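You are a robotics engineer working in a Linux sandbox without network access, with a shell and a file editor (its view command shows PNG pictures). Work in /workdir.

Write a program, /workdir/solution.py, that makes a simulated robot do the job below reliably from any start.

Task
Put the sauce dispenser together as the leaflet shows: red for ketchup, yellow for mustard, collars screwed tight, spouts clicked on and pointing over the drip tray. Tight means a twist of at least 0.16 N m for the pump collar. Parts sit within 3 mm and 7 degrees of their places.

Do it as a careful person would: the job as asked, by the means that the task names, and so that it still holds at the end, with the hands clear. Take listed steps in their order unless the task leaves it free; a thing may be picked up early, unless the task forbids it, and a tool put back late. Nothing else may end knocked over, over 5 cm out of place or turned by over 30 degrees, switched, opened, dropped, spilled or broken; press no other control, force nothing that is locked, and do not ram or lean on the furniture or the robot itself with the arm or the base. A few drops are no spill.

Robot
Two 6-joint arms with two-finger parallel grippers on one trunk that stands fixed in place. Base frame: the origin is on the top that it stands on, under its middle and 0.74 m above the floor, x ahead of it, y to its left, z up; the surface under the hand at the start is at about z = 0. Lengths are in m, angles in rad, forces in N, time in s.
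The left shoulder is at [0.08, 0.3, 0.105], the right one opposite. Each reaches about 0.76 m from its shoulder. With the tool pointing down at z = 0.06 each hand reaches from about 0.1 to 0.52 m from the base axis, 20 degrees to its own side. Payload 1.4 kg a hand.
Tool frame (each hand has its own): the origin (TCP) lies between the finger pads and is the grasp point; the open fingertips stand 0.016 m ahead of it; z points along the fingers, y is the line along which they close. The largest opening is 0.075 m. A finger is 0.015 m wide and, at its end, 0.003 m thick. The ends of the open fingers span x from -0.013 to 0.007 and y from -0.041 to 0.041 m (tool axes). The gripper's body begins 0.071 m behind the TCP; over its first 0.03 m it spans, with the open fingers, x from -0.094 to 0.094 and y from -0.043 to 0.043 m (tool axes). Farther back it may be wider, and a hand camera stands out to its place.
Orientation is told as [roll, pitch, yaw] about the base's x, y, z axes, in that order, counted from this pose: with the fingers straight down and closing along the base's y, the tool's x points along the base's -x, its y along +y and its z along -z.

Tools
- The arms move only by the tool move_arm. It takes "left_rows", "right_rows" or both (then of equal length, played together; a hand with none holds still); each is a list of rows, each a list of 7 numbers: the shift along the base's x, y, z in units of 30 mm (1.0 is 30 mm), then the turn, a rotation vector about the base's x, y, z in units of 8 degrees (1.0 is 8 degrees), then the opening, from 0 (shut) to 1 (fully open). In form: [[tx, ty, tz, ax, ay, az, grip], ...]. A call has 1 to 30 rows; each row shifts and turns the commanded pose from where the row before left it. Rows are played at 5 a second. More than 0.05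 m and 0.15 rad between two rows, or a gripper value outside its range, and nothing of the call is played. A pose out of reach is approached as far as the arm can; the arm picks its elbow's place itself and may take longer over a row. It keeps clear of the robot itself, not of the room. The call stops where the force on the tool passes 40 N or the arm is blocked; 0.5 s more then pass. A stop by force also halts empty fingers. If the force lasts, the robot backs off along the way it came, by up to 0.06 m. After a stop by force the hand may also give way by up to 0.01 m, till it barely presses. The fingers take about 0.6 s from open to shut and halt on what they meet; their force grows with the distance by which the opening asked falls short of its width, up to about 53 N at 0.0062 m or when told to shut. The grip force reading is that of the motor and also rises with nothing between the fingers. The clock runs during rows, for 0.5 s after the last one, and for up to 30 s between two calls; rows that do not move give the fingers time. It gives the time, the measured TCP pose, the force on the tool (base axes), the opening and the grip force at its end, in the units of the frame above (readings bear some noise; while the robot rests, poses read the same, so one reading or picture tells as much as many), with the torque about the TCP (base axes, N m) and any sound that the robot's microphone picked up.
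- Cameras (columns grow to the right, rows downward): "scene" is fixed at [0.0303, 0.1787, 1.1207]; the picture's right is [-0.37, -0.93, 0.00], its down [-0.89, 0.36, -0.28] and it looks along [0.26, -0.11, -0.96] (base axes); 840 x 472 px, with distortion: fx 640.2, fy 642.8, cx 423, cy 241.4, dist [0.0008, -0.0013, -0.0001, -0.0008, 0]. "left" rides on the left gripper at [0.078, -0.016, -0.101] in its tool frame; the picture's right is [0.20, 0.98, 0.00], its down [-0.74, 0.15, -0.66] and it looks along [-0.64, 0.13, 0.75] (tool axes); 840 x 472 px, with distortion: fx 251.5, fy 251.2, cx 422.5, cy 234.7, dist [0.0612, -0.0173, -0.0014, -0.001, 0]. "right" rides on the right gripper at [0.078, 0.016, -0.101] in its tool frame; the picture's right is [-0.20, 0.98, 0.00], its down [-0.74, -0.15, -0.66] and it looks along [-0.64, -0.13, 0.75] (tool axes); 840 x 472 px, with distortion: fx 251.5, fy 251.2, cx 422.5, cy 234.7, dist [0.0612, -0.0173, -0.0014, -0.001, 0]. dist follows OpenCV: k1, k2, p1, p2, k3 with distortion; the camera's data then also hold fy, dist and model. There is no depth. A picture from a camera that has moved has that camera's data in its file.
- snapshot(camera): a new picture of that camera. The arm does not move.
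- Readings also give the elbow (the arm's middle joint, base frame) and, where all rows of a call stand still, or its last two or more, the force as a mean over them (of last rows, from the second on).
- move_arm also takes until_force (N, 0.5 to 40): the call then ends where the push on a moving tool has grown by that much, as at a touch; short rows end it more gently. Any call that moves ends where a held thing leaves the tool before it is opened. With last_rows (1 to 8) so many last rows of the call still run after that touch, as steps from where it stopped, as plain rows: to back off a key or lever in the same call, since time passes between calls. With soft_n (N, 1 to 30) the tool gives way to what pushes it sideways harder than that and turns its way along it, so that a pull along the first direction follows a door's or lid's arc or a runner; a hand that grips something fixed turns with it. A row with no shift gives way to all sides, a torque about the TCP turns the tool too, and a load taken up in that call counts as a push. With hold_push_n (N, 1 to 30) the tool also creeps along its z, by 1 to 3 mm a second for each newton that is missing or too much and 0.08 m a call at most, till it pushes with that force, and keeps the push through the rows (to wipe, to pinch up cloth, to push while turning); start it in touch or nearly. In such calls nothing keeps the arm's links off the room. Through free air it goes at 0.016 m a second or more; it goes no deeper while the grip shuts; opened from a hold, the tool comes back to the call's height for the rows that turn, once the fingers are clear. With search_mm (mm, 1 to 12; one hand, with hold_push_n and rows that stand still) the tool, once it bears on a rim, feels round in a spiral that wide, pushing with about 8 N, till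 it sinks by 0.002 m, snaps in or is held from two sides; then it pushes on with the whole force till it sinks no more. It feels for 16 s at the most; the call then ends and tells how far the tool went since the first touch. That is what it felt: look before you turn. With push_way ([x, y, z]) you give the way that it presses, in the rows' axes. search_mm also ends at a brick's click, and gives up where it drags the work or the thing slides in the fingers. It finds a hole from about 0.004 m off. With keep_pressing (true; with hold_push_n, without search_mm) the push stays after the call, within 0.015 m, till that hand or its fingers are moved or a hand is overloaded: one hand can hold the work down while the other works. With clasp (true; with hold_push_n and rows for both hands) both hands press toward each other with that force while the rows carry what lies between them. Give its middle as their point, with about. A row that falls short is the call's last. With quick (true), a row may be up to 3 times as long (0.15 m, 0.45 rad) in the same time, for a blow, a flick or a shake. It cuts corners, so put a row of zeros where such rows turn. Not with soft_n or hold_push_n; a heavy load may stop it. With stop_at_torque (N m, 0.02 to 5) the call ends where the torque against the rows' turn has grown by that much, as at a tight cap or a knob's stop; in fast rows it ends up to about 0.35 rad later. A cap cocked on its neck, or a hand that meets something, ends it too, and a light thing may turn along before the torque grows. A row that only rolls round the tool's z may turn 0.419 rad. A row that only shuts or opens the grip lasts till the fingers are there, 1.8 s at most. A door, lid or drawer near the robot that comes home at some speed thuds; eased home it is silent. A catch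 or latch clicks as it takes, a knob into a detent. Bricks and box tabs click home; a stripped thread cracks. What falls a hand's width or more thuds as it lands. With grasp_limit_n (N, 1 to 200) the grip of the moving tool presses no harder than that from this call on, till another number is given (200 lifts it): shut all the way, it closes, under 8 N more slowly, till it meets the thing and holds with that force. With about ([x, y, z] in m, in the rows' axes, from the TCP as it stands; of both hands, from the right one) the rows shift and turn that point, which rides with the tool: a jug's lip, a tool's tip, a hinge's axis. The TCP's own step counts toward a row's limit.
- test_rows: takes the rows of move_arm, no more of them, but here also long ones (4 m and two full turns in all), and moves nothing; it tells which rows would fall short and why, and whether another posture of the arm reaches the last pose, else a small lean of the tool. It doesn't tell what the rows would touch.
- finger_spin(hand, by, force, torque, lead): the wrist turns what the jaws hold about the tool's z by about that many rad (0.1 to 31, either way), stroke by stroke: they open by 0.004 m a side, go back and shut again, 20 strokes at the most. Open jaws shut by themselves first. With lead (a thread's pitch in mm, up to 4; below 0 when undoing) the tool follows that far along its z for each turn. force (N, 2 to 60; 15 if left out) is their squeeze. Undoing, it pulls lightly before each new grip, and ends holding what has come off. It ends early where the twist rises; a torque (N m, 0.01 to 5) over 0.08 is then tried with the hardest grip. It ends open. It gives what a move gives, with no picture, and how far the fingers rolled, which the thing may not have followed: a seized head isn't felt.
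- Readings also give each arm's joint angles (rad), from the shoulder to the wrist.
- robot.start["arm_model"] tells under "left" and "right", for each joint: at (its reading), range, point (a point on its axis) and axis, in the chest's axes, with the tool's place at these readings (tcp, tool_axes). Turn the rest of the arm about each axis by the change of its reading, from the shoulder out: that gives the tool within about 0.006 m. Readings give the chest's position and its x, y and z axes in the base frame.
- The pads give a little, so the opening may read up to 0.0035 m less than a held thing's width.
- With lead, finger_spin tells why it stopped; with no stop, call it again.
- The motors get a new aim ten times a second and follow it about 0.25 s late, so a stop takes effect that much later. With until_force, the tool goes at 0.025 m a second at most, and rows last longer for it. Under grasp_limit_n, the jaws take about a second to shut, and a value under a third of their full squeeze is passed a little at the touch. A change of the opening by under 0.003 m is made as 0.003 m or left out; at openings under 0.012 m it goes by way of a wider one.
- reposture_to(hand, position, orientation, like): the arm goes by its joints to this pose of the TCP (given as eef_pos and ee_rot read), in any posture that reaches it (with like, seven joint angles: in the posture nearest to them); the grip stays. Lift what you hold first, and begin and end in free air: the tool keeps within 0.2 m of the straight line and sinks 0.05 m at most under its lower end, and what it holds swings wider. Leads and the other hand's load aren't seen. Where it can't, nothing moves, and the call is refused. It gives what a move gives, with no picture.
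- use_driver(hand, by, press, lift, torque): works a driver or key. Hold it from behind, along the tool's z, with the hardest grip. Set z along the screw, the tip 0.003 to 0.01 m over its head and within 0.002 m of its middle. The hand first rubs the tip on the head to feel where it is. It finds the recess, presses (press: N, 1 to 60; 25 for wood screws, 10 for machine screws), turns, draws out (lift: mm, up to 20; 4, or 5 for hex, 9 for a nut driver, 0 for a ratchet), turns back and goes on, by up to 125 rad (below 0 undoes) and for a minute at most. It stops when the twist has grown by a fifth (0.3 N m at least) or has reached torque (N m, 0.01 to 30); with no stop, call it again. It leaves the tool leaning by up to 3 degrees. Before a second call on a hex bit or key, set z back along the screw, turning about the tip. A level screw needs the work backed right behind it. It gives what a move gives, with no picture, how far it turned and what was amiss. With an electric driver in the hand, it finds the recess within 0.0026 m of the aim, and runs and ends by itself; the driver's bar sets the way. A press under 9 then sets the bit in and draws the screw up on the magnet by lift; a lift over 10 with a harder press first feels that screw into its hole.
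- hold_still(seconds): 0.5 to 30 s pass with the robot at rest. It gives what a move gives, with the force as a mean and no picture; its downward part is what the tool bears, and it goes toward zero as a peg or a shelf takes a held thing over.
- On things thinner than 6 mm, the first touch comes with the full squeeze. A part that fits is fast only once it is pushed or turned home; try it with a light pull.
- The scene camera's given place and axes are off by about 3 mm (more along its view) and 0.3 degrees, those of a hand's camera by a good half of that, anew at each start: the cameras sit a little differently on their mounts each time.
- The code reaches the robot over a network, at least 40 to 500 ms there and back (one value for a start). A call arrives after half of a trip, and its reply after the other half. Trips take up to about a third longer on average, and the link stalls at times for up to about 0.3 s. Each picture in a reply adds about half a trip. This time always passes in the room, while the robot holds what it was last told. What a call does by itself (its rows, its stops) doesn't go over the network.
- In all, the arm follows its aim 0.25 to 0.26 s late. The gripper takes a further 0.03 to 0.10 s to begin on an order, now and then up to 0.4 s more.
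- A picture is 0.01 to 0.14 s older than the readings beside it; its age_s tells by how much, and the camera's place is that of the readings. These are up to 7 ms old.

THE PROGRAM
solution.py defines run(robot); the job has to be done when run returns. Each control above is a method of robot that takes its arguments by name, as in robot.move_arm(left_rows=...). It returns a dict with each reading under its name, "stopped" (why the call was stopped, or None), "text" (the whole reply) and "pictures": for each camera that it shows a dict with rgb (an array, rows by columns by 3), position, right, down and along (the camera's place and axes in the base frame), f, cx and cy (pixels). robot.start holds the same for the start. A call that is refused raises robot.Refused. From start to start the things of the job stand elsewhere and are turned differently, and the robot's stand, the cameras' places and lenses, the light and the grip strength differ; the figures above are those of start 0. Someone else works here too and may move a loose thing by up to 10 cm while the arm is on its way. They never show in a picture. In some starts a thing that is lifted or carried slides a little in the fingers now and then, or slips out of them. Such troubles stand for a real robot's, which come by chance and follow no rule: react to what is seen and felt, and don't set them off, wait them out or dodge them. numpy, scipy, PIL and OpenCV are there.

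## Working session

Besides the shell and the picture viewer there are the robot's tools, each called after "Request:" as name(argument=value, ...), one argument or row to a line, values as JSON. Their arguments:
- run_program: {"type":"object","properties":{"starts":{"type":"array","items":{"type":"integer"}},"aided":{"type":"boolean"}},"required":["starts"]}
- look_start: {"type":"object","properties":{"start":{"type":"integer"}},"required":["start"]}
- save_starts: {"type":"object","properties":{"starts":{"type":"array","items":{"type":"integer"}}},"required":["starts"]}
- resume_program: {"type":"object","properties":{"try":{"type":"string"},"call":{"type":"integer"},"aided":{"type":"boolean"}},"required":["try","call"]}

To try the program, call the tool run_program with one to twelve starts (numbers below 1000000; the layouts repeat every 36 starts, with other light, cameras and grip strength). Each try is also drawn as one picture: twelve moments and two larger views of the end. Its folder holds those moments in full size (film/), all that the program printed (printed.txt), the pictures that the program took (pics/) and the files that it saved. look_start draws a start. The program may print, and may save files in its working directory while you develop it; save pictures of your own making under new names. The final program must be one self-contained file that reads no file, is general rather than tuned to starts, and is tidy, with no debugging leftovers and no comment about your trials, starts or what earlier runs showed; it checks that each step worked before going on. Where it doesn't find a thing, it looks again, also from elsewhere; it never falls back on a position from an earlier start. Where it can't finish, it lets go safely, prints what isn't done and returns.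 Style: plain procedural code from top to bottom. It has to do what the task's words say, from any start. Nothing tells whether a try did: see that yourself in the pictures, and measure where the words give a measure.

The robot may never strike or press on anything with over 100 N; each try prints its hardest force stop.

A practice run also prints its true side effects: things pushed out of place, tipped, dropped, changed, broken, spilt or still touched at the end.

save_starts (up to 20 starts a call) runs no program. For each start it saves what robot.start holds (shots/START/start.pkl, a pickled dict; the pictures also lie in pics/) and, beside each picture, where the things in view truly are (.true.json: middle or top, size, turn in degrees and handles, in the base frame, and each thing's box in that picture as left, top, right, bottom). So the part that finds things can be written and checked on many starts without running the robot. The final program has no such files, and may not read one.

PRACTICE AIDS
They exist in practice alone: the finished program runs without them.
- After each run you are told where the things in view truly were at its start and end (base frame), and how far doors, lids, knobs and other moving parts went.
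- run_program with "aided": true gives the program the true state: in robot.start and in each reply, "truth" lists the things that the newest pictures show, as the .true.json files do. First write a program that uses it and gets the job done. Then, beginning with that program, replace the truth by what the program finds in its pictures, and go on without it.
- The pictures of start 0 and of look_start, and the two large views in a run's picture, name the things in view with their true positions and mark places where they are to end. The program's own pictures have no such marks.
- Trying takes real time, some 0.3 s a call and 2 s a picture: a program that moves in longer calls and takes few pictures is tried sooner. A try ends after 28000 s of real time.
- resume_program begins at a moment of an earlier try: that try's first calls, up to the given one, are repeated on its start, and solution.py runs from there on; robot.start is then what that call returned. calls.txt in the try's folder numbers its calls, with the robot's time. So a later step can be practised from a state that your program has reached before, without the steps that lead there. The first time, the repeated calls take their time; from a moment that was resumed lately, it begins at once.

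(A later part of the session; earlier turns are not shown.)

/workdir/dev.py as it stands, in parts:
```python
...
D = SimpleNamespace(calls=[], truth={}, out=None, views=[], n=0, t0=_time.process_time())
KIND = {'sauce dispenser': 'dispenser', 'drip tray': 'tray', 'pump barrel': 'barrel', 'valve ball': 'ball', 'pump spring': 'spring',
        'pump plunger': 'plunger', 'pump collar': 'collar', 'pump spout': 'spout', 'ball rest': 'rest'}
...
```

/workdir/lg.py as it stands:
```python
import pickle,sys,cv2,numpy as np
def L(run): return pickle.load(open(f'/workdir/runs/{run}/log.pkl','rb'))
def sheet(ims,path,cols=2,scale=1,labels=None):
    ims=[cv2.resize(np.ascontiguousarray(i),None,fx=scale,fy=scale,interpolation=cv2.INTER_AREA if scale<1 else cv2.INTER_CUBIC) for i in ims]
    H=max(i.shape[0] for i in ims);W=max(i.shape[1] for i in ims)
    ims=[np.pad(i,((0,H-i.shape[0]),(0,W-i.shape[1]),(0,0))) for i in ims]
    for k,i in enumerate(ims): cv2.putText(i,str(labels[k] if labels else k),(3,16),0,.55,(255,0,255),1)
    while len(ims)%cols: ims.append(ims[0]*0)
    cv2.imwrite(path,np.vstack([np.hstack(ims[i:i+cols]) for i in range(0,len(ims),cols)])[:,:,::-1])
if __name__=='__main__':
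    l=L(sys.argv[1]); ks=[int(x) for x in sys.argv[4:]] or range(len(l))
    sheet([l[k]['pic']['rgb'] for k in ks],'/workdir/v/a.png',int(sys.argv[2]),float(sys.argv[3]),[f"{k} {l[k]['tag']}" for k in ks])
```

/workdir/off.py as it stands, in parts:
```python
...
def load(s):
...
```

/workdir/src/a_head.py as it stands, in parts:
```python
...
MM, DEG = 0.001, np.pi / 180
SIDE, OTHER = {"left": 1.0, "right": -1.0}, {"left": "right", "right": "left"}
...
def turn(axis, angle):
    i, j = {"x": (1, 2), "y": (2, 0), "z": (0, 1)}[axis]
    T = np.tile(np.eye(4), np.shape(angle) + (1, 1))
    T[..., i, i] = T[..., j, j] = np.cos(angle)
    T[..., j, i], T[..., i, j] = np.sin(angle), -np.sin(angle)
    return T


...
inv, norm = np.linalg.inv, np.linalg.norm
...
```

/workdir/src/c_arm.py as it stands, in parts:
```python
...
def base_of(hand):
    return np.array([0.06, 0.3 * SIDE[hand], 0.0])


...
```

```bash
cd /workdir && cat src/g_find.py src/h_calib.py src/i_grasp.py
```

```text
# ---------------------------------------------------------------- finding things

WANTED = [("dispenser", None), ("tray", None), ("plunger", "red"), ("plunger", "yellow"), ("spout", "red"), ("spout", "yellow"),
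          ("rest", None)] + [(kind, None) for kind in ("collar", "barrel", "spring", "ball") for _ in range(2)]
TONES = {"dispenser": "plain", "tray": "dark", "collar": "dark", "barrel": "light", "rest": "light", "spring": "plain", "ball": "plain"}
HEADINGS = {"dispenser": np.arange(0, 360, 15), "spout": np.arange(0, 360, 15), "tray": np.arange(0, 180, 15), "rest": np.arange(0, 180, 20)}
SEARCH_GRID = np.stack(np.meshgrid(np.arange(-0.1, 0.8, 0.003), np.arange(-0.8, 0.8, 0.003), [0], indexing="ij"), -1)[:, :, 0]
WORK_AREA = SEARCH_GRID[70:230:5, 100:440:5].reshape(-1, 3)


def ramp(values, low, high):
    return np.clip((values - low) / (high - low), 0, 1)


def tones(view):
    """For each tone, how much each pixel has it, as against the blue of the table."""
    if view.tones is None:
        red, green, blue = np.moveaxis(np.log(view.image + 6), -1, 0)
        measures = np.array([red - blue, red - green, green - blue, (red + green + blue) / 3])
        pixels = project(view, WORK_AREA)
        pixels = pixels[~at_pixels(view.robot, pixels, True)]
        samples = np.array([at_pixels(m, pixels) for m in measures]) if len(pixels) > 30 else measures[:, ~view.robot]
        table = np.median(samples[:, samples[0] <= np.median(samples[0])], axis=1)
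        warmth, redness, yellowness, brightness = measures - table[:, None, None]
        red, yellow = ramp(redness, 0.5, 0.8), ramp(yellowness, 0.55, 0.95)
        grey = 1 - np.maximum(red, yellow)
        dark = grey * ramp(-brightness, 0.2, 0.6) * ramp(warmth, 0.05, 0.2)
        other = np.maximum(ramp(warmth, 0.08, 0.28), ramp(-brightness, 0.6, 1.0))
        view.tones = {"red": red * (1 - yellow), "yellow": yellow, "other": other, "plain": grey * other, "dark": dark,
                      "light": grey * other * ramp(brightness, -0.5, 0.1)}
    return view.tones


def silhouettes(view, kind, T):
    """The pixels of the corners of each convex piece of a part."""
    if kind == "ball":
        centre = apply(T, MIDDLE[kind])
        return [project(view, centre + mirrored_horizon(view.T[:3, 3] - centre) * MIDDLE[kind][2])]
    return [project(view, apply(T, hull)) for hull in HULLS[kind]]


def in_front(view, kind, T):
    return ((apply(T, POINTS[kind]) - view.T[:3, 3]) @ view.T[:3, 2]).min() > 0.015


def unexplained(view, but=None):
    """The pixels that show neither the robot nor a known thing."""
    mask = view.robot.astype(np.uint8)
    for thing in S.things:
        if thing is not but and in_front(view, thing.kind, thing.T):
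            for pixels in silhouettes(view, thing.kind, thing.T):
                paint(mask, pixels)
    return cv2.dilate(mask, np.ones((3, 3))) == 0


def likeness(view, free, kind, colour, T):
    """How well the part's silhouette, in its tone, stands out from the table; and how much of it is in sight."""
    if not in_front(view, kind, T):
        return 0.0, 0.0
    pieces = silhouettes(view, kind, T)
    pixels = np.vstack(pieces)
    rim = int(np.clip(4 * MM * view.f[0] / norm(T[:3, 3] - view.T[:3, 3]), 2, 6))
    low, high = pixels.min(0).astype(int) - rim - 2, pixels.max(0).astype(int) + rim + 3
    (x0, y0), (x1, y1) = np.maximum(low, 0), np.minimum(high, free.shape[::-1])
    if min(x1 - x0, y1 - y0) < 3 or (high - low).max() > 1200:
        return 0.0, 0.0
    mask = np.zeros((high - low)[::-1], np.uint8)
    for piece in pieces:
        paint(mask, piece - low)
    window, inner = np.s_[y0:y1, x0:x1], np.s_[y0 - low[1]:y1 - low[1], x0 - low[0]:x1 - low[0]]
    inside = (mask[inner] > 0) & free[window]
    around = (cv2.dilate(mask, np.ones((2 * rim + 1,) * 2)) > mask)[inner] & free[window]
    if min(inside.sum(), around.sum()) < 12:
        return 0.0, 0.0
    tone, other = tones(view)[colour or TONES[kind]][window], tones(view)["other"][window]
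    return tone[inside].mean() - (0.6 * tone[around] + 0.4 * other[around]).mean(), inside.sum() / mask.sum()


def merit_of(view, free, kind, colour, T):
    score, share = likeness(view, free, kind, colour, T)
    return score * min(1, 0.4 + share)


def climb(view, free, kind, colour, T):
    """Shifts and turns the pose on the table till the silhouette fits best."""
    ways = np.diag([1, 1, 0, 0, 0, 1 / RADIUS[kind]])[[0, 1, 5] if kind in HEADINGS else [0, 1]]
    best = merit_of(view, free, kind, colour, T)
    for size in np.array([8, 4, 2, 1]) * MM:
        for _ in range(6):
            trials = [nudged(T, way * size) for way in np.vstack([ways, -ways])]
            merits = [merit_of(view, free, kind, colour, trial) for trial in trials]
            if max(merits) <= best:
                break
            best, T = max(merits), trials[np.argmax(merits)]
    return T


def blobs(view, free, kind, colour, allowed):
    """Places on the table where a patch of the part's tone and about its size shows."""
    height = 0.09 if kind == "dispenser" else MIDDLE[kind][2]
    pixels = project(view, SEARCH_GRID + [0, 0, height]).astype(np.float32)
    tone, other = (cv2.remap(tones(view)[name] * free, pixels, None, cv2.INTER_LINEAR) for name in (colour or TONES[kind], "other"))
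    size = np.ptp(POINTS[kind][:, :2], axis=0).min() / 0.003 * 0.3
    response = cv2.GaussianBlur(tone, (0, 0), size) - 0.7 * cv2.GaussianBlur(other, (0, 0), 2.5 * size)
    peaks = (response == cv2.dilate(response, np.ones((2 * int(size) + 3,) * 2))) & (response > 0.1) & allowed
    return SEARCH_GRID[peaks][np.argsort(-response[peaks])[:8]]


def sightings(view, free, kind, colour, allowed):
    """Poses at which the picture may show the part standing on the table."""
    found = []
    for place in blobs(view, free, kind, colour, allowed):
        poses = shift(*place) @ turn("z", HEADINGS.get(kind, np.zeros(1)) * DEG)
        merits = np.array([merit_of(view, free, kind, colour, T) for T in poses])
        if merits.max() > 0.12:
            found.append(climb(view, free, kind, colour, poses[merits.argmax()]))
            if kind == "dispenser":
                found.append(climb(view, free, kind, colour, found[-1] @ SPINS[12]))
    return found


def fit_standing(view, thing, lift=0.01):
    """Fits a thing that stands on the table to the picture's edges. Gives the share confirmed."""
    doubt = [5, 5, lift, 0.01, 0.01, 5 if thing.kind in HEADINGS else 0.01]
    motion, match = refine(view, [thing], shift(*thing.T[:3, 3]), doubt)
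    thing.T = motion @ thing.T
    return match


# ---------------------------------------------------------------- calibrating the arms

def landmarks():
    return [t for t in S.things if t.state == "loose" and t.kind not in ("spring", "ball")]


def tool_error(hand, q, calibration):
    return true_links(hand, q, calibration)[-1][:3, 3] - links(hand, q)[-1][:3, 3]


def guess_wrist(hand, views):
    """Tries the wrist's joint offsets on a grid, for those that lay the map best over the pictures' edges."""
    samples = []
    for view in views:
        terms = [edge_terms(view, thing, thing.T[:3, 3], 2) for thing in landmarks()]
        terms = [t for t in terms if t]
        if terms:
            dx, dy = (cv2.Sobel(view.image, -1, *d) / 8 for d in ((1, 0), (0, 1)))
            maps = [cv2.GaussianBlur(np.minimum(norm(dx * np.cos(a) + dy * np.sin(a), axis=2), 8), (0, 0), 3) for a in np.arange(4) * np.pi / 4]
            maps = np.array([m - across for m, across in zip(maps, maps[2:] + maps[:2])])
            points, normals, spacing = (np.concatenate([getattr(t, name) for t in terms])[::2] for name in ("points", "normals", "spacing"))
            samples.append((view, maps, points, np.round(np.arctan2(normals[:, 1], normals[:, 0]) * 4 / np.pi).astype(int) % 4, spacing))

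    def calibration_for(offsets):
        calibration = np.r_[0, 0, 0, offsets, np.zeros(9)]
        calibration[6:9] = -tool_error(hand, S.home[hand], calibration)
        return calibration

    def merit(calibration):
        total = 0
        for view, maps, points, bins, spacing in samples:
            view.T = camera_at(hand, view.q, calibration)
            x, y = np.clip(project(view, points), 0, np.array(maps.shape[:0:-1]) - 1).astype(int).T
            total += maps[bins, y, x] @ spacing
        return total

    best = np.zeros(3)
    for steps in (np.arange(-7.5, 7.6, 1.5), np.arange(-1, 1.1, 0.5)):
        grid = best + np.array(np.meshgrid(steps, steps, steps)).reshape(3, -1).T * DEG
        best = max(grid, key=lambda offsets: merit(calibration_for(offsets)))
    return calibration_for(best)


def adjust_all(views, reaches):
    """Fits the arms, the scene camera and the things' places to all pictures together.

    Gives for each picture the share of the expected edges that it confirms.
    """
    things = landmarks()
    first = {"left": 0, "right": 15, "scene": 30, "things": 36, "views": 36 + 3 * len(things)}
    doubt = np.r_[ARM_DOUBT, ARM_DOUBT, [4 * MM] * 3, [0.3 * DEG] * 3, [10 * MM, 10 * MM, 5 * DEG] * len(things),
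                  ([0.5 * MM] * 3 + [0.15 * DEG] * 3) * len(views)]
    belief = np.diag(doubt ** -2.0)
    for hand in SIDE:  # at the start, the tool is about where it is read
        J = np.zeros((3, len(doubt)))
        J[:, first[hand]:first[hand] + 15] = np.array([tool_error(hand, S.home[hand], e) - tool_error(hand, S.home[hand], 0 * e)
                                                       for e in np.eye(15) * 1e-5]).T / 1e-5
        belief += J.T @ J / (4 * MM) ** 2
    x = np.zeros(len(doubt))
    x[:36] = np.r_[S.calibration["left"], S.calibration["right"], S.scene_error]
    before = [thing.T for thing in things]

    def camera(k, x):
        view, at = views[k], first[views[k].camera]
        if view.camera == "scene":
            return nudged(view.given, x[at:at + 6])
        return nudged(camera_at(view.camera, view.q, x[at:at + 15]), x[first["views"] + 6 * k:][:6])

    for reach in reaches:
        blocks, matches = [], []
        for k, view in enumerate(views):
            view.T = camera(k, x)
            columns = np.r_[first[view.camera] + np.arange(6 if view.camera == "scene" else 15), first["views"] + 6 * k + np.arange(6)]
            moves = np.array([difference(camera(k, x + 1e-5 * (np.arange(len(x)) == c)), view.T) for c in columns]).T / 1e-5
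            within = min(reach, 3) if view.camera == "scene" else reach
            found = [(n, edge_terms(view, thing, thing.T[:3, 3], within)) for n, thing in enumerate(things)]
            found = [(n, terms) for n, terms in found if terms]
            for n, terms in found:
                lever = things[n].T[:3, 3] - view.T[:3, 3]
                J = -terms.J @ np.vstack([moves[:3] + np.cross(moves[3:].T, lever).T, moves[3:]])
                blocks.append((terms, within, np.c_[J, terms.J[:, [0, 1, 5]]], np.r_[columns, first["things"] + 3 * n + np.arange(3)]))
            matches.append(confirmed([terms for _, terms in found]))
        step = np.zeros(len(x))
        for _ in range(4):
            H, g = belief.copy(), -belief @ x
            for terms, within, J, columns in blocks:
                weighted = J.T * robust(terms, terms.offsets - J @ step[columns], within) * 0.3
                H[np.ix_(columns, columns)] += weighted @ J
                g[columns] += weighted @ terms.offsets
            step = np.linalg.solve(H, g)
        x += step
        for n, thing in enumerate(things):
            dx, dy, spin = x[first["things"] + 3 * n:][:3]
            thing.T = nudged(before[n], np.array([dx, dy, 0, 0, 0, spin]))
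    S.calibration, S.scene_error = {"left": x[:15], "right": x[15:30]}, x[30:36]
    return matches


def lookouts(hand, target):
    """Joint readings from which the hand's camera sees the target from above, in varied postures."""
    toward = target[:2] - base_of(hand)[:2]
    near = np.clip(norm(toward) - 0.16, 0.14, 0.4)
    for swing, out, height, tilt, roll in ((0, 0, 0.25, 20, 0), (0.45, 0.08, 0.22, 25, -55), (-0.45, 0.08, 0.22, 25, 55),
                                           (0.15, 0.12, 0.22, 30, -10), (-0.3, -0.05, 0.2, 10, 10), (0.5, 0, 0.2, 15, 0),
                                           (0, -0.08, 0.3, 30, 30), (0.2, -0.1, 0.26, 20, -30)):
        swung = shift(*base_of(hand)) @ turn("z", np.arctan2(toward[1], toward[0]) + swing * SIDE[hand])
        T = swung @ shift(max(near + out, 0.14), 0, height) @ turn("y", -(tilt + np.arange(0, 25, 5)) * DEG) @ DOWN @ turn("z", -roll * SIDE[hand] * DEG)
        q = joints_for(hand, T)
        q = q[joint_room(q) > 0.08]
        if len(q) and clearance(hand, q[:1], FULL_OPENING)[0] > 35 * MM:
            yield q[0]


def calibrate(scene_views):
    views = list(scene_views)
    for hand in SIDE:
        own = []
        for q in lookouts(hand, middle_of(S.dispenser)):
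            if len(own) < 5 and travel(hand, q):
                own.append(look(hand))
        park(hand)
        S.calibration[hand] = guess_wrist(hand, own)
        views += own
    matches = adjust_all(views, (10, 7, 5, 3, 2, 2))
    log("calibration", np.round(matches, 2), {h: (np.round(c[:6] / DEG, 2), np.round(c[6:12] / MM, 1)) for h, c in S.calibration.items()})  #DEV
    return views


# ---------------------------------------------------------------- choosing grasps

TILTS = np.array([-15, 0, 12, 24, 35, 45, 55, 65, 75]) * DEG
SPINS = turn("z", np.arange(24) * 15 * DEG)
BACK_OFF = 45 * MM


def grips(places, tilts=TILTS, pad=(1, 0, 8)):
    """Tool poses with the pad on each place (a frame on the part, closing along its y), at each tilt."""
    tools = turn("y", -tilts) @ DOWN @ shift(*np.multiply(pad, -MM))
    return (np.reshape(places, (-1, 1, 4, 4)) @ tools).reshape(-1, 4, 4)


def part(width, force, holds, alike, seat, entry, release=0):
    """How a part is handled.

    holds: tool poses in its frame. alike: the turns that leave it as it is.
    seat, entry: the height of its foot when it is home, and where it first meets its place.
    release: how far above its seat it is let go.
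    """
    return SimpleNamespace(width=width * MM, force=force, holds=holds, alike=alike, seat=seat * MM, entry=entry * MM, release=release * MM)


TRAY_WALLS = [shift(x * MM, -23 * MM, 19 * MM) for x in (0, -35, 35, -70, 70)] + [shift(93 * MM, 0, 19 * MM) @ turn("z", np.pi / 2)]
SPOUT_HOLDS = grips(shift(z=14 * MM) @ turn("z", np.add.outer([90, 270], [0, -20, 20, -40, 40]) * DEG))
SPOUT_HOLDS = SPOUT_HOLDS[distance_to("spout", apply(SPOUT_HOLDS, hand_balls("left", 36 * MM)[:, :3])).min(1) > 1.5 * MM]
PARTS = {
    "tray": part(2, 200, grips([wall @ SPINS[::12] for wall in TRAY_WALLS]), SPINS[::12], 4, 10, 1),
    "barrel": part(36, 200, grips(shift(z=91 * MM)), SPINS, 29, 104, 2),
    "ball": part(19, 25, grips(shift(z=9.5 * MM), TILTS[1:2], (2, 0, 11)),
                 (SPINS[:, None] @ shift(z=9.5 * MM) @ turn("y", -TILTS) @ shift(z=-9.5 * MM)).reshape(-1, 4, 4), 33.5, 126, 92),
    "spring": part(26, 200, grips(shift(z=32 * MM)), SPINS, 55, 126, 53),
    "plunger": part(13, 200, grips(shift(z=68 * MM)), SPINS, 95, 126, 2),
    "collar": part(47.4, 200, grips(shift(z=34 * MM)), SPINS, 91, 139, 0),
    "spout": part(34, 200, SPOUT_HOLDS, SPINS[:1], 150, 170, 0),
}


def open_for(kind):
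    return min(PARTS[kind].width + (20 if kind == "tray" else 30) * MM, FULL_OPENING)


def strain(hand, tools, opening, skip):
    """How awkward each tool pose is; infinite where the hand can't go."""
    q = joints_for(hand, tools)
    room, cost = joint_room(q), np.full(len(tools), np.inf)
    can = room > 0.035
    if can.any():
        gap = clearance(hand, q[can], opening, skip, load=False)
        reach = norm(tools[can, :2, 3] - base_of(hand)[:2], axis=1)
        awkward = 0.03 / room[can] + 0.004 / (np.maximum(gap, 0) + 0.002) + 0.3 * q[can, 4] ** 2 + 0.05 * q[can, 5] ** 2 + reach ** 2
        cost[can] = np.where(gap > 0, awkward, np.inf)
    return cost


def ways_to_hold(hand, thing, T, rise):
    """For each hold of the thing at pose T: the cost of its best version, and that tool pose.

    The hand must also be able to back off, and to lift the thing by rise.
    """
    how = PARTS[thing.kind]
    tools = (T @ how.alike[:, None] @ how.holds).reshape(-1, 4, 4)
    cost = 0.5 * np.arccos(-tools[:, 2, 2].clip(-1, 1)) ** 2
    for poses, opening in ((tools, open_for(thing.kind)), (shift(z=rise) @ tools, how.width), (tools @ shift(z=-BACK_OFF), open_for(thing.kind))):
        left = np.isfinite(cost)
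        cost[left] += strain(hand, poses[left], opening, thing) / 2
    cost = cost.reshape(len(how.alike), -1)
    best = cost.argmin(0), np.arange(cost.shape[1])
    off_centre = norm(how.holds[:, :2, 3], axis=1) * 6 * (thing.kind == "tray")
    return cost[best] + off_centre, tools.reshape(*cost.shape, 4, 4)[best]


def plan_move(thing, goal, rise, hands=tuple(SIDE)):
    """The cheapest way for one hand to take the thing and put it at the goal."""
    plans = []
    for hand in hands:
        take_cost, take = ways_to_hold(hand, thing, thing.T, 35 * MM)
        put_cost, put = ways_to_hold(hand, thing, goal, rise)
        k = (take_cost + put_cost).argmin()
        plans.append(SimpleNamespace(cost=take_cost[k] + put_cost[k], hand=hand, hold=inv(thing.T) @ take[k], put=put[k]))
    return min(plans, key=lambda plan: plan.cost)
```

```bash
cd /workdir && cat exp.py; cat dev.py build.py
```

```text
def truth_fix(thing, view=None):
    t=truth_of(thing); d=truth_of(S.dispenser)
    off=middle_of(S.dispenser)-d['centre'] if d and thing.state=='held' else np.zeros(3)
    thing.T=shift(*(t['centre']+off-middle_of(thing)))@thing.T

def see_loose(hand, thing, tag):
    view = look(hand)
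    if thing.kind=='spring': truth_fix(thing)
    else:
        T, match = refine(view, thing, thing.T, [5*MM,5*MM,1*MM,.3*DEG,.3*DEG,5*DEG], reaches=(8,5,3,2,2))
        log('  see', tag, thing.kind, round(match,2), difference(T, thing.T)[:3]/MM, 'truth err', (apply(T,MIDDLE[thing.kind])-truth_of(thing)['centre'])/MM)
        thing.T = T
    mark(tag, view)

def see_held(view, thing):
    hand=view.camera; tool=tool_now(hand)
    if thing.kind=='spring':
        was=thing.T; truth_fix(thing); T=nudged(was,difference(thing.T,was)*.5); match=1
    else: T, match = refine(view, thing, thing.T, [1.5*MM]*3+[.5*DEG,2*DEG,.5*DEG], prior=tool@thing.taken, axes=tool[:3,:3], reaches=(5,3,2,2))
    thing.T, thing.in_hand = T, inv(tool)@T
    d=difference(inv(tool)@T,thing.taken)
    return f"held {match:.2f} {d[:3]/MM} {d[4]/DEG:.1f} te {(middle_of(thing)-truth_of(thing)['centre'])/MM} tilt {truth_of(thing)['tilt']}"

def see_dispenser(view):
    d=S.dispenser
    T, match = refine(view, d, d.T, [3*MM,3*MM,2*MM,.4*DEG,.4*DEG,.5*DEG], prior=shift(*d.T[:2,3])@turn('z',heading(d.T)), reaches=(10,6,4,2,2))
    d.T=T
    for t in S.things:
        if t.state=='fitted': t.T=T@t.seat
    return f"disp {match:.2f} te {(middle_of(d)-truth_of(d)['centre'])/MM}"

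def pick(plan, thing):
    hand, how = plan.hand, PARTS[thing.kind]
    park(OTHER[hand])
    set_grip(hand, open_for(thing.kind))
    assert travel(hand, joints_for(hand, thing.T @ plan.hold @ shift(z=-BACK_OFF)))
    see_loose(hand, thing, 'pre')
    settle(hand, thing.T @ plan.hold @ shift(z=-BACK_OFF), within=4*MM)
    glide(hand, thing.T @ plan.hold @ shift(z=-2*MM))
    log('  arrived', difference(thing.T @ plan.hold,tool_now(hand))[:3]/MM)
    see_loose(hand, thing, 'at')
    log('  settle', settle(hand, thing.T @ plan.hold), difference(thing.T @ plan.hold,tool_now(hand))[:3]/MM)
    set_grip(hand, 0, 200)
    log('  closed', S.opening[hand], S.reply[hand+'_grasp_force'])
    assert S.opening[hand]>how.width-.005
    in_hand = inv(tool_now(hand)) @ thing.T
    off = apply(in_hand, plan.hold[:3,3])
    in_hand = shift(y=-off[1]) @ in_hand
    thing.in_hand = thing.taken = in_hand; thing.state='held'; S.held[hand]=thing
    glide(hand, shift(z=35*MM) @ tool_now(hand))
    view=look(hand); log('  ',see_held(view, thing)); mark('lifted', view)

def release(hand):
    thing=S.held[hand]
    set_grip(hand, open_for(thing.kind))
    S.held[hand]=None; thing.state='fitted'
    if not S.synced[hand]: resync(hand)
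    glide(hand, tool_now(hand) @ shift(z=-BACK_OFF))

def fit(thing, seat, offsets=(), search=False, keep=False):
    how=PARTS[thing.kind]
    top = 175*MM if thing.kind=='collar' else how.entry; up = top-how.seat-how.release+20*MM
    plan=plan_move(thing, S.dispenser.T@seat@shift(z=how.seat+how.release), up)
    hand=plan.hand
    log('PLAN',thing.kind,hand,round(plan.cost,2),'tilt',np.arccos(-plan.put[2,2])/DEG, joints_for(hand,plan.put))
    if not np.isfinite(plan.cost): return
    pick(plan, thing)
    spun = inv(S.dispenser.T@seat@shift(z=how.seat+how.release)) @ plan.put @ inv(plan.hold)
    foot=lambda: thing.in_hand@inv(spun)
    out=np.r_[plan.put[:2,2],0]; out/=norm(out)+1e-9; across=np.cross([0,0,1],out)
    where=lambda: (lambda d: np.array([d@out,d@across,d[2]])/MM)((tool_now(hand)@foot())[:3,3]-(S.dispenser.T@seat@shift(z=how.entry))[:3,3])
    goal=lambda z,off=np.zeros(3): shift(*off)@S.dispenser.T@seat@shift(z=z)@inv(foot())
    assert travel(hand, joints_for(hand, goal(top+16*MM)))
    view=look(hand); log('  ',see_dispenser(view),see_held(view,thing),where()); mark('high',view)
    for o in list(offsets)+[(0,0,0)]:
        off=(o[0]*out+o[1]*across)*MM
        glide(hand,goal(how.entry+7*MM,off))
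        for k in range(14):
            view=look(hand); txt=see_dispenser(view),see_held(view,thing); mark('hover',view)
            arc=jacobian(hand,foot()[:3,3])[:3,1]; slope=arc/arc[2]
            W=np.diag([1,1,.2]+[.09 if thing.kind=='tray' else .015]*3); W[:2,2]=-slope[:2]
            g=shift(*slope*4*MM)@goal(how.entry,off)
            e=W@difference(g@foot(),tool_now(hand)@foot())
            if norm(e[:2])<.5*MM and norm(e[2:])<.9*MM: break
            trim(hand,g,foot()[:3,3],W)
        log('  ',k,*txt)
        w0=where(); tr=[]
        for k in range(4):
            send(hand,[S.q[hand]+DROOP+np.eye(6)[1]*(FRICTION[1]+(.012 if k<3 else .02))]*2); tr.append(round(float(where()[2]),1))
            if where()[2]<-6: break
        view=look(hand); txt=see_dispenser(view),see_held(view,thing); mark('down',view)
        log('  OFFSET',o,'from',w0,'to',where(),tr,*txt)
        if o[2] and where()[2]>-4:
            t=S.reply['time']
            take_readings(S.robot.move_arm(**{hand+'_rows':[[0]*6+[0]]*5},hold_push_n=5,search_mm=o[2],push_way=[0,0,-1]))
            view=look(hand); txt=see_dispenser(view),see_held(view,thing); mark('searched',view)
            log('  SEARCHED',where(),round(S.reply['time']-t),S.reply[hand+'_force'],*txt)
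            resync(hand)
        if o!=(0,0,0): glide(hand,shift(z=(9-where()[2])*MM)@tool_now(hand))
    for k in range(10):
        z=where()[2]*MM+how.entry; left=z-how.seat-how.release
        if left<1.5*MM: break
        glide(hand,goal(z-min(left,12*MM)),5*MM); log('    lower',where(),S.reply[hand+'_force'])
        if z-(where()[2]*MM+how.entry)<.3*min(left,12*MM): log('  BLOCKED'); break
    view=look(hand); log('  ',see_dispenser(view),see_held(view,thing)); mark('lowered',view)
    log('LOWERED',brief(truth_of(thing)))
    thing.seat=seat@shift(z=how.seat)
    if keep: return hand
    release(hand); thing.T=S.dispenser.T@thing.seat
    view=look(hand); log('  ',see_dispenser(view)); mark('left',view)
    log('RESULT',brief(truth_of(thing)))

def start(robot):
    begin(robot)
    truth_map(None)
    for h in SIDE: park(h)
    calibrate([look('scene')])


def screw(hand,thing,force,strokes,push=.012):
    axis=S.dispenser.T@thing.seat; axis=shift(*axis[:3,3])
    about=lambda a,T: axis@turn('z',a)@inv(axis)@T
    mid=tool_now(hand)
    log('mid joints',S.q[hand])
    here=0
    for n in range(strokes):
        A=np.arange(-70,71,5)*DEG
        q=joints_for(hand,np.array([about(a,mid) for a in A])); ok=joint_room(q)>.06
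        hi,lo=A[ok].max(),A[ok].min()
        if n==0: log('range',lo/DEG,hi/DEG)
        set_grip(hand,.068); S.held[hand]=None
        follow(hand,joints_for(hand,np.array([about(a,mid) for a in np.linspace(here,hi,int(abs(hi-here)/DEG/7)+2)[1:]])))
        settle(hand,about(hi,mid),2*MM)
        view=look(hand); t0=truth_of(thing)
        set_grip(hand,0,force)
        g=S.reply[hand+'_grasp_force']
        path=joints_for(hand,np.array([about(a,mid) for a in np.linspace(hi,lo,int(abs(hi-lo)/DEG/5)+2)[1:]]))
        before, lead, commands = S.q[hand], np.zeros(6), []
        for q in path:
            moving = abs(q - before) > 2.5e-3
            lead = np.where(moving, np.sign(q - before) * FRICTION, lead)
            before = np.where(moving, q, before)
            commands.append(q + lead)
        J=jacobian(hand,np.zeros(3)); pushq=J.T@[0,0,-push,0,0,0]/STIFFNESS
        send(hand,np.array(commands+[commands[-1]])+DROOP+pushq)
        lag=difference(tool_at(hand,path[-1]),tool_now(hand)); tq=S.reply[hand+'_torque'],S.reply[hand+'_force']
        send(hand,[S.q[hand]+DROOP])
        view=look(hand); t1=truth_of(thing); mark('stroke',view)
        log('STROKE',n,'grip',g,'yaw',t0['yaw'],t1['yaw'],'turned',(t1['yaw']-t0['yaw']+180)%360-180,'z',t1['foot_top_z'],'tilt',t1['tilt'],'lag',lag[:3]/MM,lag[3:]/DEG,tq,'disp',truth_of(S.dispenser)['centre'],truth_of(S.dispenser)['yaw'])
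        mid=shift(z=t1['centre'][2]-t0['centre'][2])@mid
        here=lo
    D.mid=joints_for(hand,mid)
    set_grip(hand,.068)
    view=look(hand); mark('done',view)


def press(hand,thing,forces):
    for f in forces:
        J=jacobian(hand,thing.in_hand[:3,3]); pushq=J.T@[0,0,-f,0,0,0]/STIFFNESS
        down=np.linalg.solve(J,[0,0,-.003,0,0,0])
        for rep in range(3):
            z=tool_now(hand)[2,3]
            send(hand,[S.q[hand]+DROOP+pushq+down+np.where(abs(down)>.002,np.sign(down),0)*FRICTION]*2)
            view=look(hand); txt=see_dispenser(view),see_held(view,thing); mark('press',view)
            log('PRESS',f,S.reply[hand+'_force'],round((tool_now(hand)[2,3]-z)/MM,1),brief(truth_of(thing)),[t['foot_top_z'] for t in D.truth if 'plunger' in t['name']],*txt)
            if z-tool_now(hand)[2,3]<1*MM: break
        if S.heard: break

def run(robot):
    resume(robot,'014_start21',1117)
    t=[t for t in S.things if t.kind=='collar'][0]
    t.state='fitted'; t.seat=NECKS['red']@shift(z=92*MM); t.T=S.dispenser.T@t.seat
    resync('left'); glide('left',tool_now('left')@shift(z=-BACK_OFF))
    O=[(3,0,0),(-3,0,0),(0,3,0),(0,-3,0),(2,0,0),(-2,0,0),(0,2,0),(0,-2,0)]
    t=[t for t in S.things if t.kind=='spout'][0]
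    PARTS['spout'].entry=.175; PARTS['spout'].seat=.160
    hand=fit(t,NECKS['red'],O,keep=True)
    press(hand,t,[3,6,9,12,16,20,25,30])
    send(hand,[S.q[hand]+DROOP]*2)
    release(hand); view=look(hand); mark('left',view); log('RESULT',brief(truth_of(t)))
    t=[t for t in S.things if t.kind=='collar'][1]
    PARTS['collar'].seat=.104
    hand=fit(t,NECKS['yellow'],(),keep=True)
    screw(hand,t,10,10,3)
    for f in (14,18,24,32,45):
        glide(hand,tool_at(hand,D.mid)); screw(hand,t,f,1,3)


# ================================================================ DEV
import sys as _sys, pickle as _pickle, copy as _copy, time as _time, traceback as _tb, os as _os
np.set_printoptions(precision=3, suppress=True, linewidth=200)
D = SimpleNamespace(calls=[], truth={}, out=None, views=[], n=0, t0=_time.process_time())
KIND = {'sauce dispenser': 'dispenser', 'drip tray': 'tray', 'pump barrel': 'barrel', 'valve ball': 'ball', 'pump spring': 'spring',
        'pump plunger': 'plunger', 'pump collar': 'collar', 'pump spout': 'spout', 'ball rest': 'rest'}


def log(*a):
    print(f"[{D.n} {getattr(S, 'reply', {}).get('time', 0):.0f}s]", *a, file=D.out or _sys.stdout, flush=True)


class Rec:
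    def __init__(self, robot):
        self.r, self.start, self.Refused = robot, robot.start, robot.Refused
        D.calls.append(('start', {}, robot.start))
        D.truth = robot.start.get('truth')

    def __getattr__(self, name):
        def call(**kw):
            try:
                r = getattr(self.r, name)(**kw)
            except self.Refused as e:
                log('REFUSED', name, e); D.calls.append((name, kw, str(e)))
                raise
            D.n += 1
            std = ('time', 'left_', 'right_', 'chest', 'left joints', 'right joints', 'truth')
            note = ' | '.join(l for l in r['text'].split('\n') if not l.startswith(std))
            if name != 'snapshot' and (note or r['stopped']):
                log('  NOTE', name, r['stopped'], note[:400])
            if r.get('truth') and name == 'snapshot':
                D.truth = r['truth']
            slim = dict(r)
            if r.get('pictures'):
                slim['pictures'] = {c: {k: (v if k != 'rgb' else D.n) for k, v in p.items()} for c, p in r['pictures'].items()}
            D.calls.append((name, kw, slim))
            return r
        return call


def true_things(truth=None):
    out = []
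    for t in truth or D.truth or []:
        if t['name'] in KIND:
            k = KIND[t['name']]
            T = shift(*t['centre'][:2], t['foot_top_z'][0]) @ turn('z', t['yaw'] * DEG)
            out.append((k, T @ shift(y=0.035) if k == 'spout' else T, t))
    return out


def truth_of(thing):
    c = [(norm(np.array(t['centre']) - middle_of(thing)), T, t) for k, T, t in true_things() if k == thing.kind]
    return min(c, key=lambda x: x[0])[2] if c else None


def brief(t):
    return t and (t['name'], t['centre'], t['yaw'], t['tilt'], t['foot_top_z'])


def mark(tag, view):
    """Keeps the program's belief at a picture, for drawing it later."""
    D.views.append(dict(tag=tag, n=view.n, camera=view.camera, T=view.T.copy(), f=view.f, centre=view.centre, dist=view.dist,
                        things=_copy.deepcopy(S.things), q=dict(S.q), opening=dict(S.opening), calibration=dict(S.calibration),
                        truth=D.truth, grip=dict(S.grip), held={h: bool(t) for h, t in S.held.items()},
                        extra={k: _copy.deepcopy(getattr(S, k)) for k in ('room', 'scene_error', 'kick', 'slack')}))


def truth_map(view):
    S.things = []
    for k, T, t in true_things():
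        colour = None
        if k in ('plunger', 'spout'):
            colour = 'red' if sum(x.kind == k for x in S.things) == 0 else 'yellow'
        S.things.append(new_thing(k, colour, T))
    S.dispenser = next(t for t in S.things if t.kind == 'dispenser')
    cells = np.stack(np.meshgrid(*[np.arange(n) * CELL + c for n, c in zip(MAP_SIZE, MAP_CORNER)], indexing='ij'), -1)
    free = np.ones(MAP_SIZE, np.uint8)
    for t in D.truth:
        if t['name'] not in KIND:
            p = (cells - t['centre'][:2]) @ turn('z', t['yaw'] * DEG)[:2, :2]
            free[(abs(p) < np.array(t['size'][:2]) / 2).all(-1)] = 0
    S.room = cv2.distanceTransform(free, cv2.DIST_L2, 5) * CELL


_run = run


def run(robot):
    replay = type(robot).__name__ == 'Replay'
    D.out = None if replay else open('dbg.txt', 'w')
    try:
        _run(Rec(robot))
    except Exception:
        log(_tb.format_exc())
        if not replay:
            print(_tb.format_exc()[-600:])
    log('cpu', round(_time.process_time() - D.t0))
    _pickle.dump(dict(calls=D.calls, views=D.views, first=getattr(D, 'first', None)), open('/tmp/replay.pkl' if replay else 'log.pkl', 'wb'))


def resume(robot, run, n):
    """Takes up the state that an earlier try had at its call n."""
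    lg = _pickle.load(open(f'/workdir/runs/{run}/log.pkl', 'rb'))
    first = lg.get('first') or lg['calls'][0][2]
    begin(SimpleNamespace(start=first))
    D.first, D.n, S.robot = first, n, robot
    m = [m for m in lg['views'] if m['n'] <= n][-1]
    S.things, S.calibration = m['things'], m['calibration']
    S.dispenser = next(t for t in S.things if t.kind == 'dispenser')
    for k, v in m.get('extra', {}).items():
        setattr(S, k, v)
    for h in SIDE:
        S.grip[h] = m.get('grip', {}).get(h, 1.0)
        S.held[h] = next((t for t in S.things if t.state == 'held' and m.get('held', {}).get(h)), None)
    take_readings(robot.hold_still(seconds=0.5))
    S.command = dict(S.q)
    D.truth = m['truth']
"""build.py final | dev [extra files]"""
import sys,glob
def source(dev,extra=()):
    s=''.join(open(f).read() for f in sorted(glob.glob('/workdir/src/*.py')))
    if not dev: return ''.join(l for l in s.splitlines(True) if '#DEV' not in l)
    return s+''.join('\n\n'+open(f).read() for f in extra)+open('/workdir/dev.py').read()
if __name__=='__main__':
    s=source(sys.argv[1]=='dev',sys.argv[2:]); compile(s,'solution.py','exec')
    open('/workdir/solution.py','w').write(s); print(len(s.splitlines()),'lines')
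```

```bash
cd /workdir && cat show.py off.py t1.py pl.py; ls runs; ls shots/0 shots/0/pics
```

```text
"""show.py RUN [-s scale] [-c cols] [-z x0,y0,x1,y1] [-r] idx...   (no idx: list)"""
import sys,pickle,glob,argparse
import build
from lg import sheet
exec(compile(build.source(True,['exp.py'] if 'def run(' not in build.source(True).split('= DEV')[0] else []),'sol','exec'))
def logof(run): return pickle.load(open(f'/workdir/runs/{run}/log.pkl','rb'))
import functools,os
@functools.lru_cache(None)
def files_of(run):
    fs=sorted((f for f in glob.glob(f'/workdir/runs/{run}/pics/*.png') if int(os.path.basename(f).split('_')[0])>0),key=lambda f:int(os.path.basename(f).split('_')[0]))
    ns=[p['rgb'] for c in logof(run)['calls'][1:] if isinstance(c[2],dict) for p in (c[2].get('pictures') or {}).values()]
    return dict(zip(ns[::-1],fs[::-1]))
def rgb_of(run,n,cam): return cv2.imread(files_of(run)[n] if n else f'/workdir/runs/{run}/pics/000_{cam}.png')[:,:,::-1].copy()
class RS:
    def __init__(s,start): s.start=start
def restore(run,lg,m):
    begin(RS(lg.get('first') or lg['calls'][0][2]))
    S.things,S.q,S.opening,S.calibration=m['things'],dict(m['q']),m['opening'],m['calibration']
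    vars(S).update(m.get('extra',{}))
    S.dispenser=next((t for t in S.things if t.kind=='dispenser'),None)
    rgb=rgb_of(run,m['n'],m['camera'])
    v=SimpleNamespace(camera=m['camera'],T=m['T'],f=m['f'],centre=m['centre'],dist=m['dist'],rgb=rgb,tones=None,n=m['n'],image=cv2.GaussianBlur(rgb.astype(np.float32),(0,0),.6))
    v.q=S.q.get(m['camera']); v.robot=robot_mask(v)
    return v
def overlay(v,sc=1,robot=True,dots=True,gain=1.0):
    im=cv2.resize(np.clip(v.rgb*gain,0,255).astype(np.uint8),None,fx=sc,fy=sc,interpolation=cv2.INTER_CUBIC)
    if robot:
        cs,_=cv2.findContours(cv2.resize(v.robot.astype(np.uint8),None,fx=sc,fy=sc,interpolation=0),cv2.RETR_LIST,cv2.CHAIN_APPROX_NONE); cv2.drawContours(im,cs,-1,(255,0,255),1)
    for t in S.things if dots else []:
        e=edge_terms(v,t,t.T[:3,3],2)
        if e:
            for u in e.pixels: cv2.circle(im,tuple(np.round((u+.5)*sc-.5).astype(int)),0 if sc<2.5 else 1,(0,255,0) if t.state!='held' else (0,255,255),-1)
    return im
def crop(run,n,kind,size=520,gain=1.3,dots=True,k=1.1,v=None,t=None):
    if v is None:
        lg=logof(run); m=[m for m in lg['views'] if m['n']==n][-1]; v=restore(run,lg,m)
    if t is None: t=min((t for t in S.things if t.kind==kind),key=lambda t:norm(middle_of(t)-apply(v.T,np.array([0,0,.13]))))
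    p=middle_of(t); d=(p-v.T[:3,3])@v.T[:3,2]; u=project(v,p); sc=size/2/(RADIUS[t.kind]/d*v.f[0]*k)
    im=cv2.warpAffine(np.clip(v.rgb*float(gain),0,255).astype(np.uint8),np.array([[sc,0,size/2-sc*u[0]],[0,sc,size/2-sc*u[1]]]),(size,size),flags=cv2.INTER_CUBIC)
    for t in S.things if dots else []:
        e=edge_terms(v,t,t.T[:3,3],2)
        for w in e.pixels if e else []: cv2.circle(im,tuple(np.round((w-u)*sc+size/2).astype(int)),1,(0,255,0),-1)
    return im
if __name__=='__main__':
    ap=argparse.ArgumentParser();ap.add_argument('run');ap.add_argument('idx',nargs='*',type=int);ap.add_argument('-s',type=float,default=1);ap.add_argument('-c',type=int,default=2)
    ap.add_argument('-z');ap.add_argument('-r',action='store_true');ap.add_argument('-p',action='store_true');ap.add_argument('-g',type=float,default=1.0);a=ap.parse_args()
    lg=logof(a.run)
    if not a.idx: print(' '.join(f"{m['n']}:{m['tag']}" for m in lg['views'])); sys.exit()
    ims=[];labels=[]
    for n in a.idx:
        m=[m for m in lg['views'] if m['n']==n][-1]
        im=overlay(restore(a.run,lg,m),a.s,a.r,not a.p,a.g)
        if a.z: x0,y0,x1,y1=[int(int(x)*a.s) for x in a.z.split(',')]; im=im[y0:y1,x0:x1]
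        ims.append(im);labels.append(f"{n} {m['tag']}")
    sheet(ims,'/workdir/v/a.png',a.c,1,labels)
from show import *
import json
def load(s):
    st=pickle.load(open(f'/workdir/shots/{s}/start.pkl','rb')); begin(RS(st))
    tr={c:json.load(open(f'/workdir/shots/{s}/pics/000_{c}.true.json'))['things'] for c in ('scene','left','right')}
    allt={(t['name'],tuple(t['centre'])):t for c in tr for t in tr[c]}
    D.truth=list(allt.values())
    vs={}
    for c in tr: vs[c]=view_of(c,st['pictures'][c]); vs[c].rgb=st['pictures'][c]['rgb']
    return vs,tr
from off import *
import time
res={}
for s in [int(a) for a in sys.argv[1:]] or range(36):
    vs,tr=load(s); v=vs['scene']; v.tones=None; t0=time.time(); out=[]
    allowed=np.minimum(*[norm(SEARCH_GRID-base_of(h),axis=2) for h in SIDE])<.72
    tt=true_things(tr['scene'])
    for kind,colour in WANTED:
        free=unexplained(v); c=[]
        for T in sightings(v,free,kind,colour,allowed):
            t=new_thing(kind,colour,T); m=0
            if kind not in SHINY: m=fit_standing(v,t)
            sc,sh=likeness(v,free,kind,colour,t.T)
            e=min([(norm(t.T[:2,3]-T2[:2,3])+(.05*(abs(np.sin((heading(T2)-heading(t.T))/(2 if kind in('dispenser','spout') else 1)))>.15) if kind in HEADINGS else 0)) for k,T2,_ in tt if k==kind],default=1)
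            c.append((sc*min(1,.4+sh)+m,sc,sh,m,e,t))
        c.sort(key=lambda x:-x[0])
        for x in c: res.setdefault(kind,[]).append((s,)+x[1:5])
        if c and c[0][4]<.015: S.things.append(c[0][5])
        elif sum(k==kind for k,_,_ in tt)>sum(t.kind==kind for t in S.things):
            vis=[round(likeness(v,free,kind,colour,T2)[1],2) for k,T2,_ in tt if k==kind]
            out.append((kind,colour,vis,np.round(c[0][1:5],2).tolist() if c else None))
    print(s,round(time.time()-t0,1),len(S.things),out,flush=True)
for k,r in res.items():
    r=np.array(r); g=r[:,4]<.015
    print(k,'true',g.sum(),'score',np.percentile(r[g,1],[0,10,50]).round(2),'match',np.percentile(r[g,3],[0,10,50]).round(2),'err',np.percentile(r[g,4]*1e3,[50,90,100]).round(1),'| false',(~g).sum(),np.percentile(r[~g,1],[50,90,100]).round(2) if (~g).any() else '',np.percentile(r[~g,3],[50,90,100]).round(2) if (~g).any() else '')
import sys,time
from show import *
import json
from mont import load
for s in range(36):
    st=load(s); begin(_R(st)) if 0 else None
    class R: start=st
    begin(R); D.truth=json.load(open(f'shots/{s}/pics/000_scene.true.json'))['things']; truth_map(None)
    out=[];t0=time.time()
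    for kind,how in PARTS.items():
        for c,t in zip(NECKS,[t for t in S.things if t.kind==kind]):
            seat=shift(y=-.0515) if kind=='tray' else NECKS[c]
            p=plan_move(t,S.dispenser.T@seat@shift(z=how.seat+how.release),how.entry-how.seat-how.release+.01)
            out.append(f"{kind[:3]}:{p.hand[0]}{np.arccos(-p.put[2,2])/DEG:.0f}/{p.cost:.1f}" if np.isfinite(p.cost) else f"{kind[:3]}:---")
    print(s,' '.join(out),round(time.time()-t0,1))
003_start4
004_start4
005_start21
005_start4
005_start40
006_start4
007_start0
007_start4
008_start0
009_start4
010_start4
011_start4
012_start21
013_start21
014_start21
015_start21
shots/0:
pics
start.pkl

shots/0/pics:
000_left.json
000_left.png
000_left.true.json
000_right.json
000_right.png
000_right.true.json
000_scene.json
000_scene.png
000_scene.true.json
```

View /workdir/start0/pics/000_scene.png

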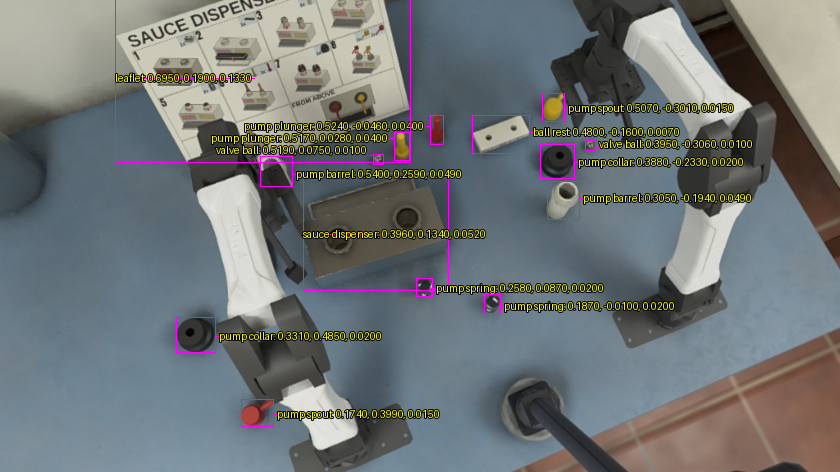

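```bash
cd /workdir && cat > t.py <<'E'
from off import *
import collections
F=collections.defaultdict(list); P=[]
for s in range(36):
    vs,tr=load(s)
    parts=[t for t in D.truth if t['name'] in KIND]
    P+=[(t['centre'][0],t['centre'][1],min(norm(np.array(t['centre'][:2])-base_of(h)[:2]) for h in SIDE)) for t in parts]
    for t in D.truth:
        if t['name'] not in KIND:
            c=np.array(t['centre'][:2]); R=turn('z',t['yaw']*DEG)[:2,:2]
            dist=lambda p: norm(np.maximum(abs((p-c)@R)-np.array(t['size'][:2])/2,0))
            F[t['name']].append((*t['size'],min(dist(base_of(h)[:2]) for h in SIDE),min(dist(np.array(p['centre'][:2])) for p in parts),*c))
for k,v in F.items():
    v=np.array(v); print(k,len(v),'size',v[:,:3].max(0),'base dist',np.sort(v[:,3])[:5],'part dist',np.sort(v[:,4])[:5],'x',v[:,5].min(),v[:,5].max(),'|y|',abs(v[:,6]).min(),abs(v[:,6]).max())
P=np.array(P); print(P.min(0),P.max(0),np.percentile(P[:,2],[1,5,50,95,99]))
E
python3 t.py
```

```text
leaflet 32 size [0.42  0.193 0.265] base dist [0.216 0.401 0.415 0.466 0.499] part dist [0.03  0.034 0.036 0.043 0.047] x 0.473 0.725 |y| 0.007 0.34
utensil crock 1 size [0.132 0.126 0.17 ] base dist [0.604] part dist [0.336] x 0.69 0.69 |y| 0.58 0.58
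yellow mustard refill 6 size [0.15  0.146 0.26 ] base dist [0.197 0.198 0.246 0.495 0.605] part dist [0.166 0.175 0.199 0.205 0.235] x 0.198 0.73 |y| 0.3 0.587
[-0.072 -0.492  0.116] [0.827 0.739 0.77 ] [0.139 0.183 0.382 0.553 0.627]
```

```bash
cd /workdir && cat > t.py <<'E'
from off import *
import collections
for s in range(36):
    vs,tr=load(s)
    parts=[t for t in D.truth if t['name'] in KIND]
    o=[]
    for t in parts:
        d=min(norm(np.array(t['centre'][:2])-base_of(h)[:2]) for h in SIDE)
        if d>.56 or d<.16 or t['centre'][0]<.08: o.append(f"{KIND[t['name']]}({t['centre'][0]:.2f},{t['centre'][1]:.2f}) {d:.2f}")
    c=collections.Counter(KIND[t['name']] for t in parts)
    w=collections.Counter(k for k,_ in WANTED)
    print(s,*o,'| unseen',dict(w-c)) if o else 0
E
python3 t.py
```

```text
0 spout(0.17,0.40) 0.15 | unseen {}
1 spout(0.20,-0.24) 0.15 | unseen {'collar': 1}
2 plunger(0.15,0.42) 0.15 collar(0.03,0.56) 0.26 spout(0.07,0.15) 0.15 | unseen {'rest': 1}
3 tray(0.70,0.24) 0.64 plunger(0.58,-0.02) 0.59 plunger(0.78,0.18) 0.73 collar(0.72,0.39) 0.67 | unseen {}
6 plunger(0.15,0.21) 0.13 | unseen {}
7 tray(0.78,0.31) 0.72 collar(0.63,0.50) 0.61 | unseen {}
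8 spout(0.17,0.22) 0.13 | unseen {}
12 plunger(0.11,-0.20) 0.12 collar(0.83,0.36) 0.77 spout(0.03,-0.15) 0.15 | unseen {}
14 spring(0.64,-0.26) 0.58 spout(0.60,0.47) 0.56 | unseen {}
16 tray(0.65,0.32) 0.59 | unseen {}
17 spring(0.20,0.33) 0.14 | unseen {}
19 spout(0.18,0.40) 0.16 | unseen {}
20 tray(0.21,0.33) 0.15 | unseen {}
21 collar(0.14,0.42) 0.14 | unseen {}
22 tray(0.63,0.19) 0.58 | unseen {}
23 spring(0.12,0.17) 0.14 spout(0.20,-0.26) 0.14 | unseen {}
24 spring(0.58,-0.02) 0.59 spout(0.16,0.36) 0.12 | unseen {}
25 tray(0.78,0.19) 0.73 collar(0.61,0.41) 0.57 spout(0.56,0.03) 0.57 | unseen {}
33 ball(0.56,0.02) 0.58 collar(0.16,0.37) 0.12 spout(-0.07,0.08) 0.25 | unseen {}
34 ball(0.14,0.17) 0.15 | unseen {}
35 plunger(0.61,0.44) 0.57 | unseen {}
```

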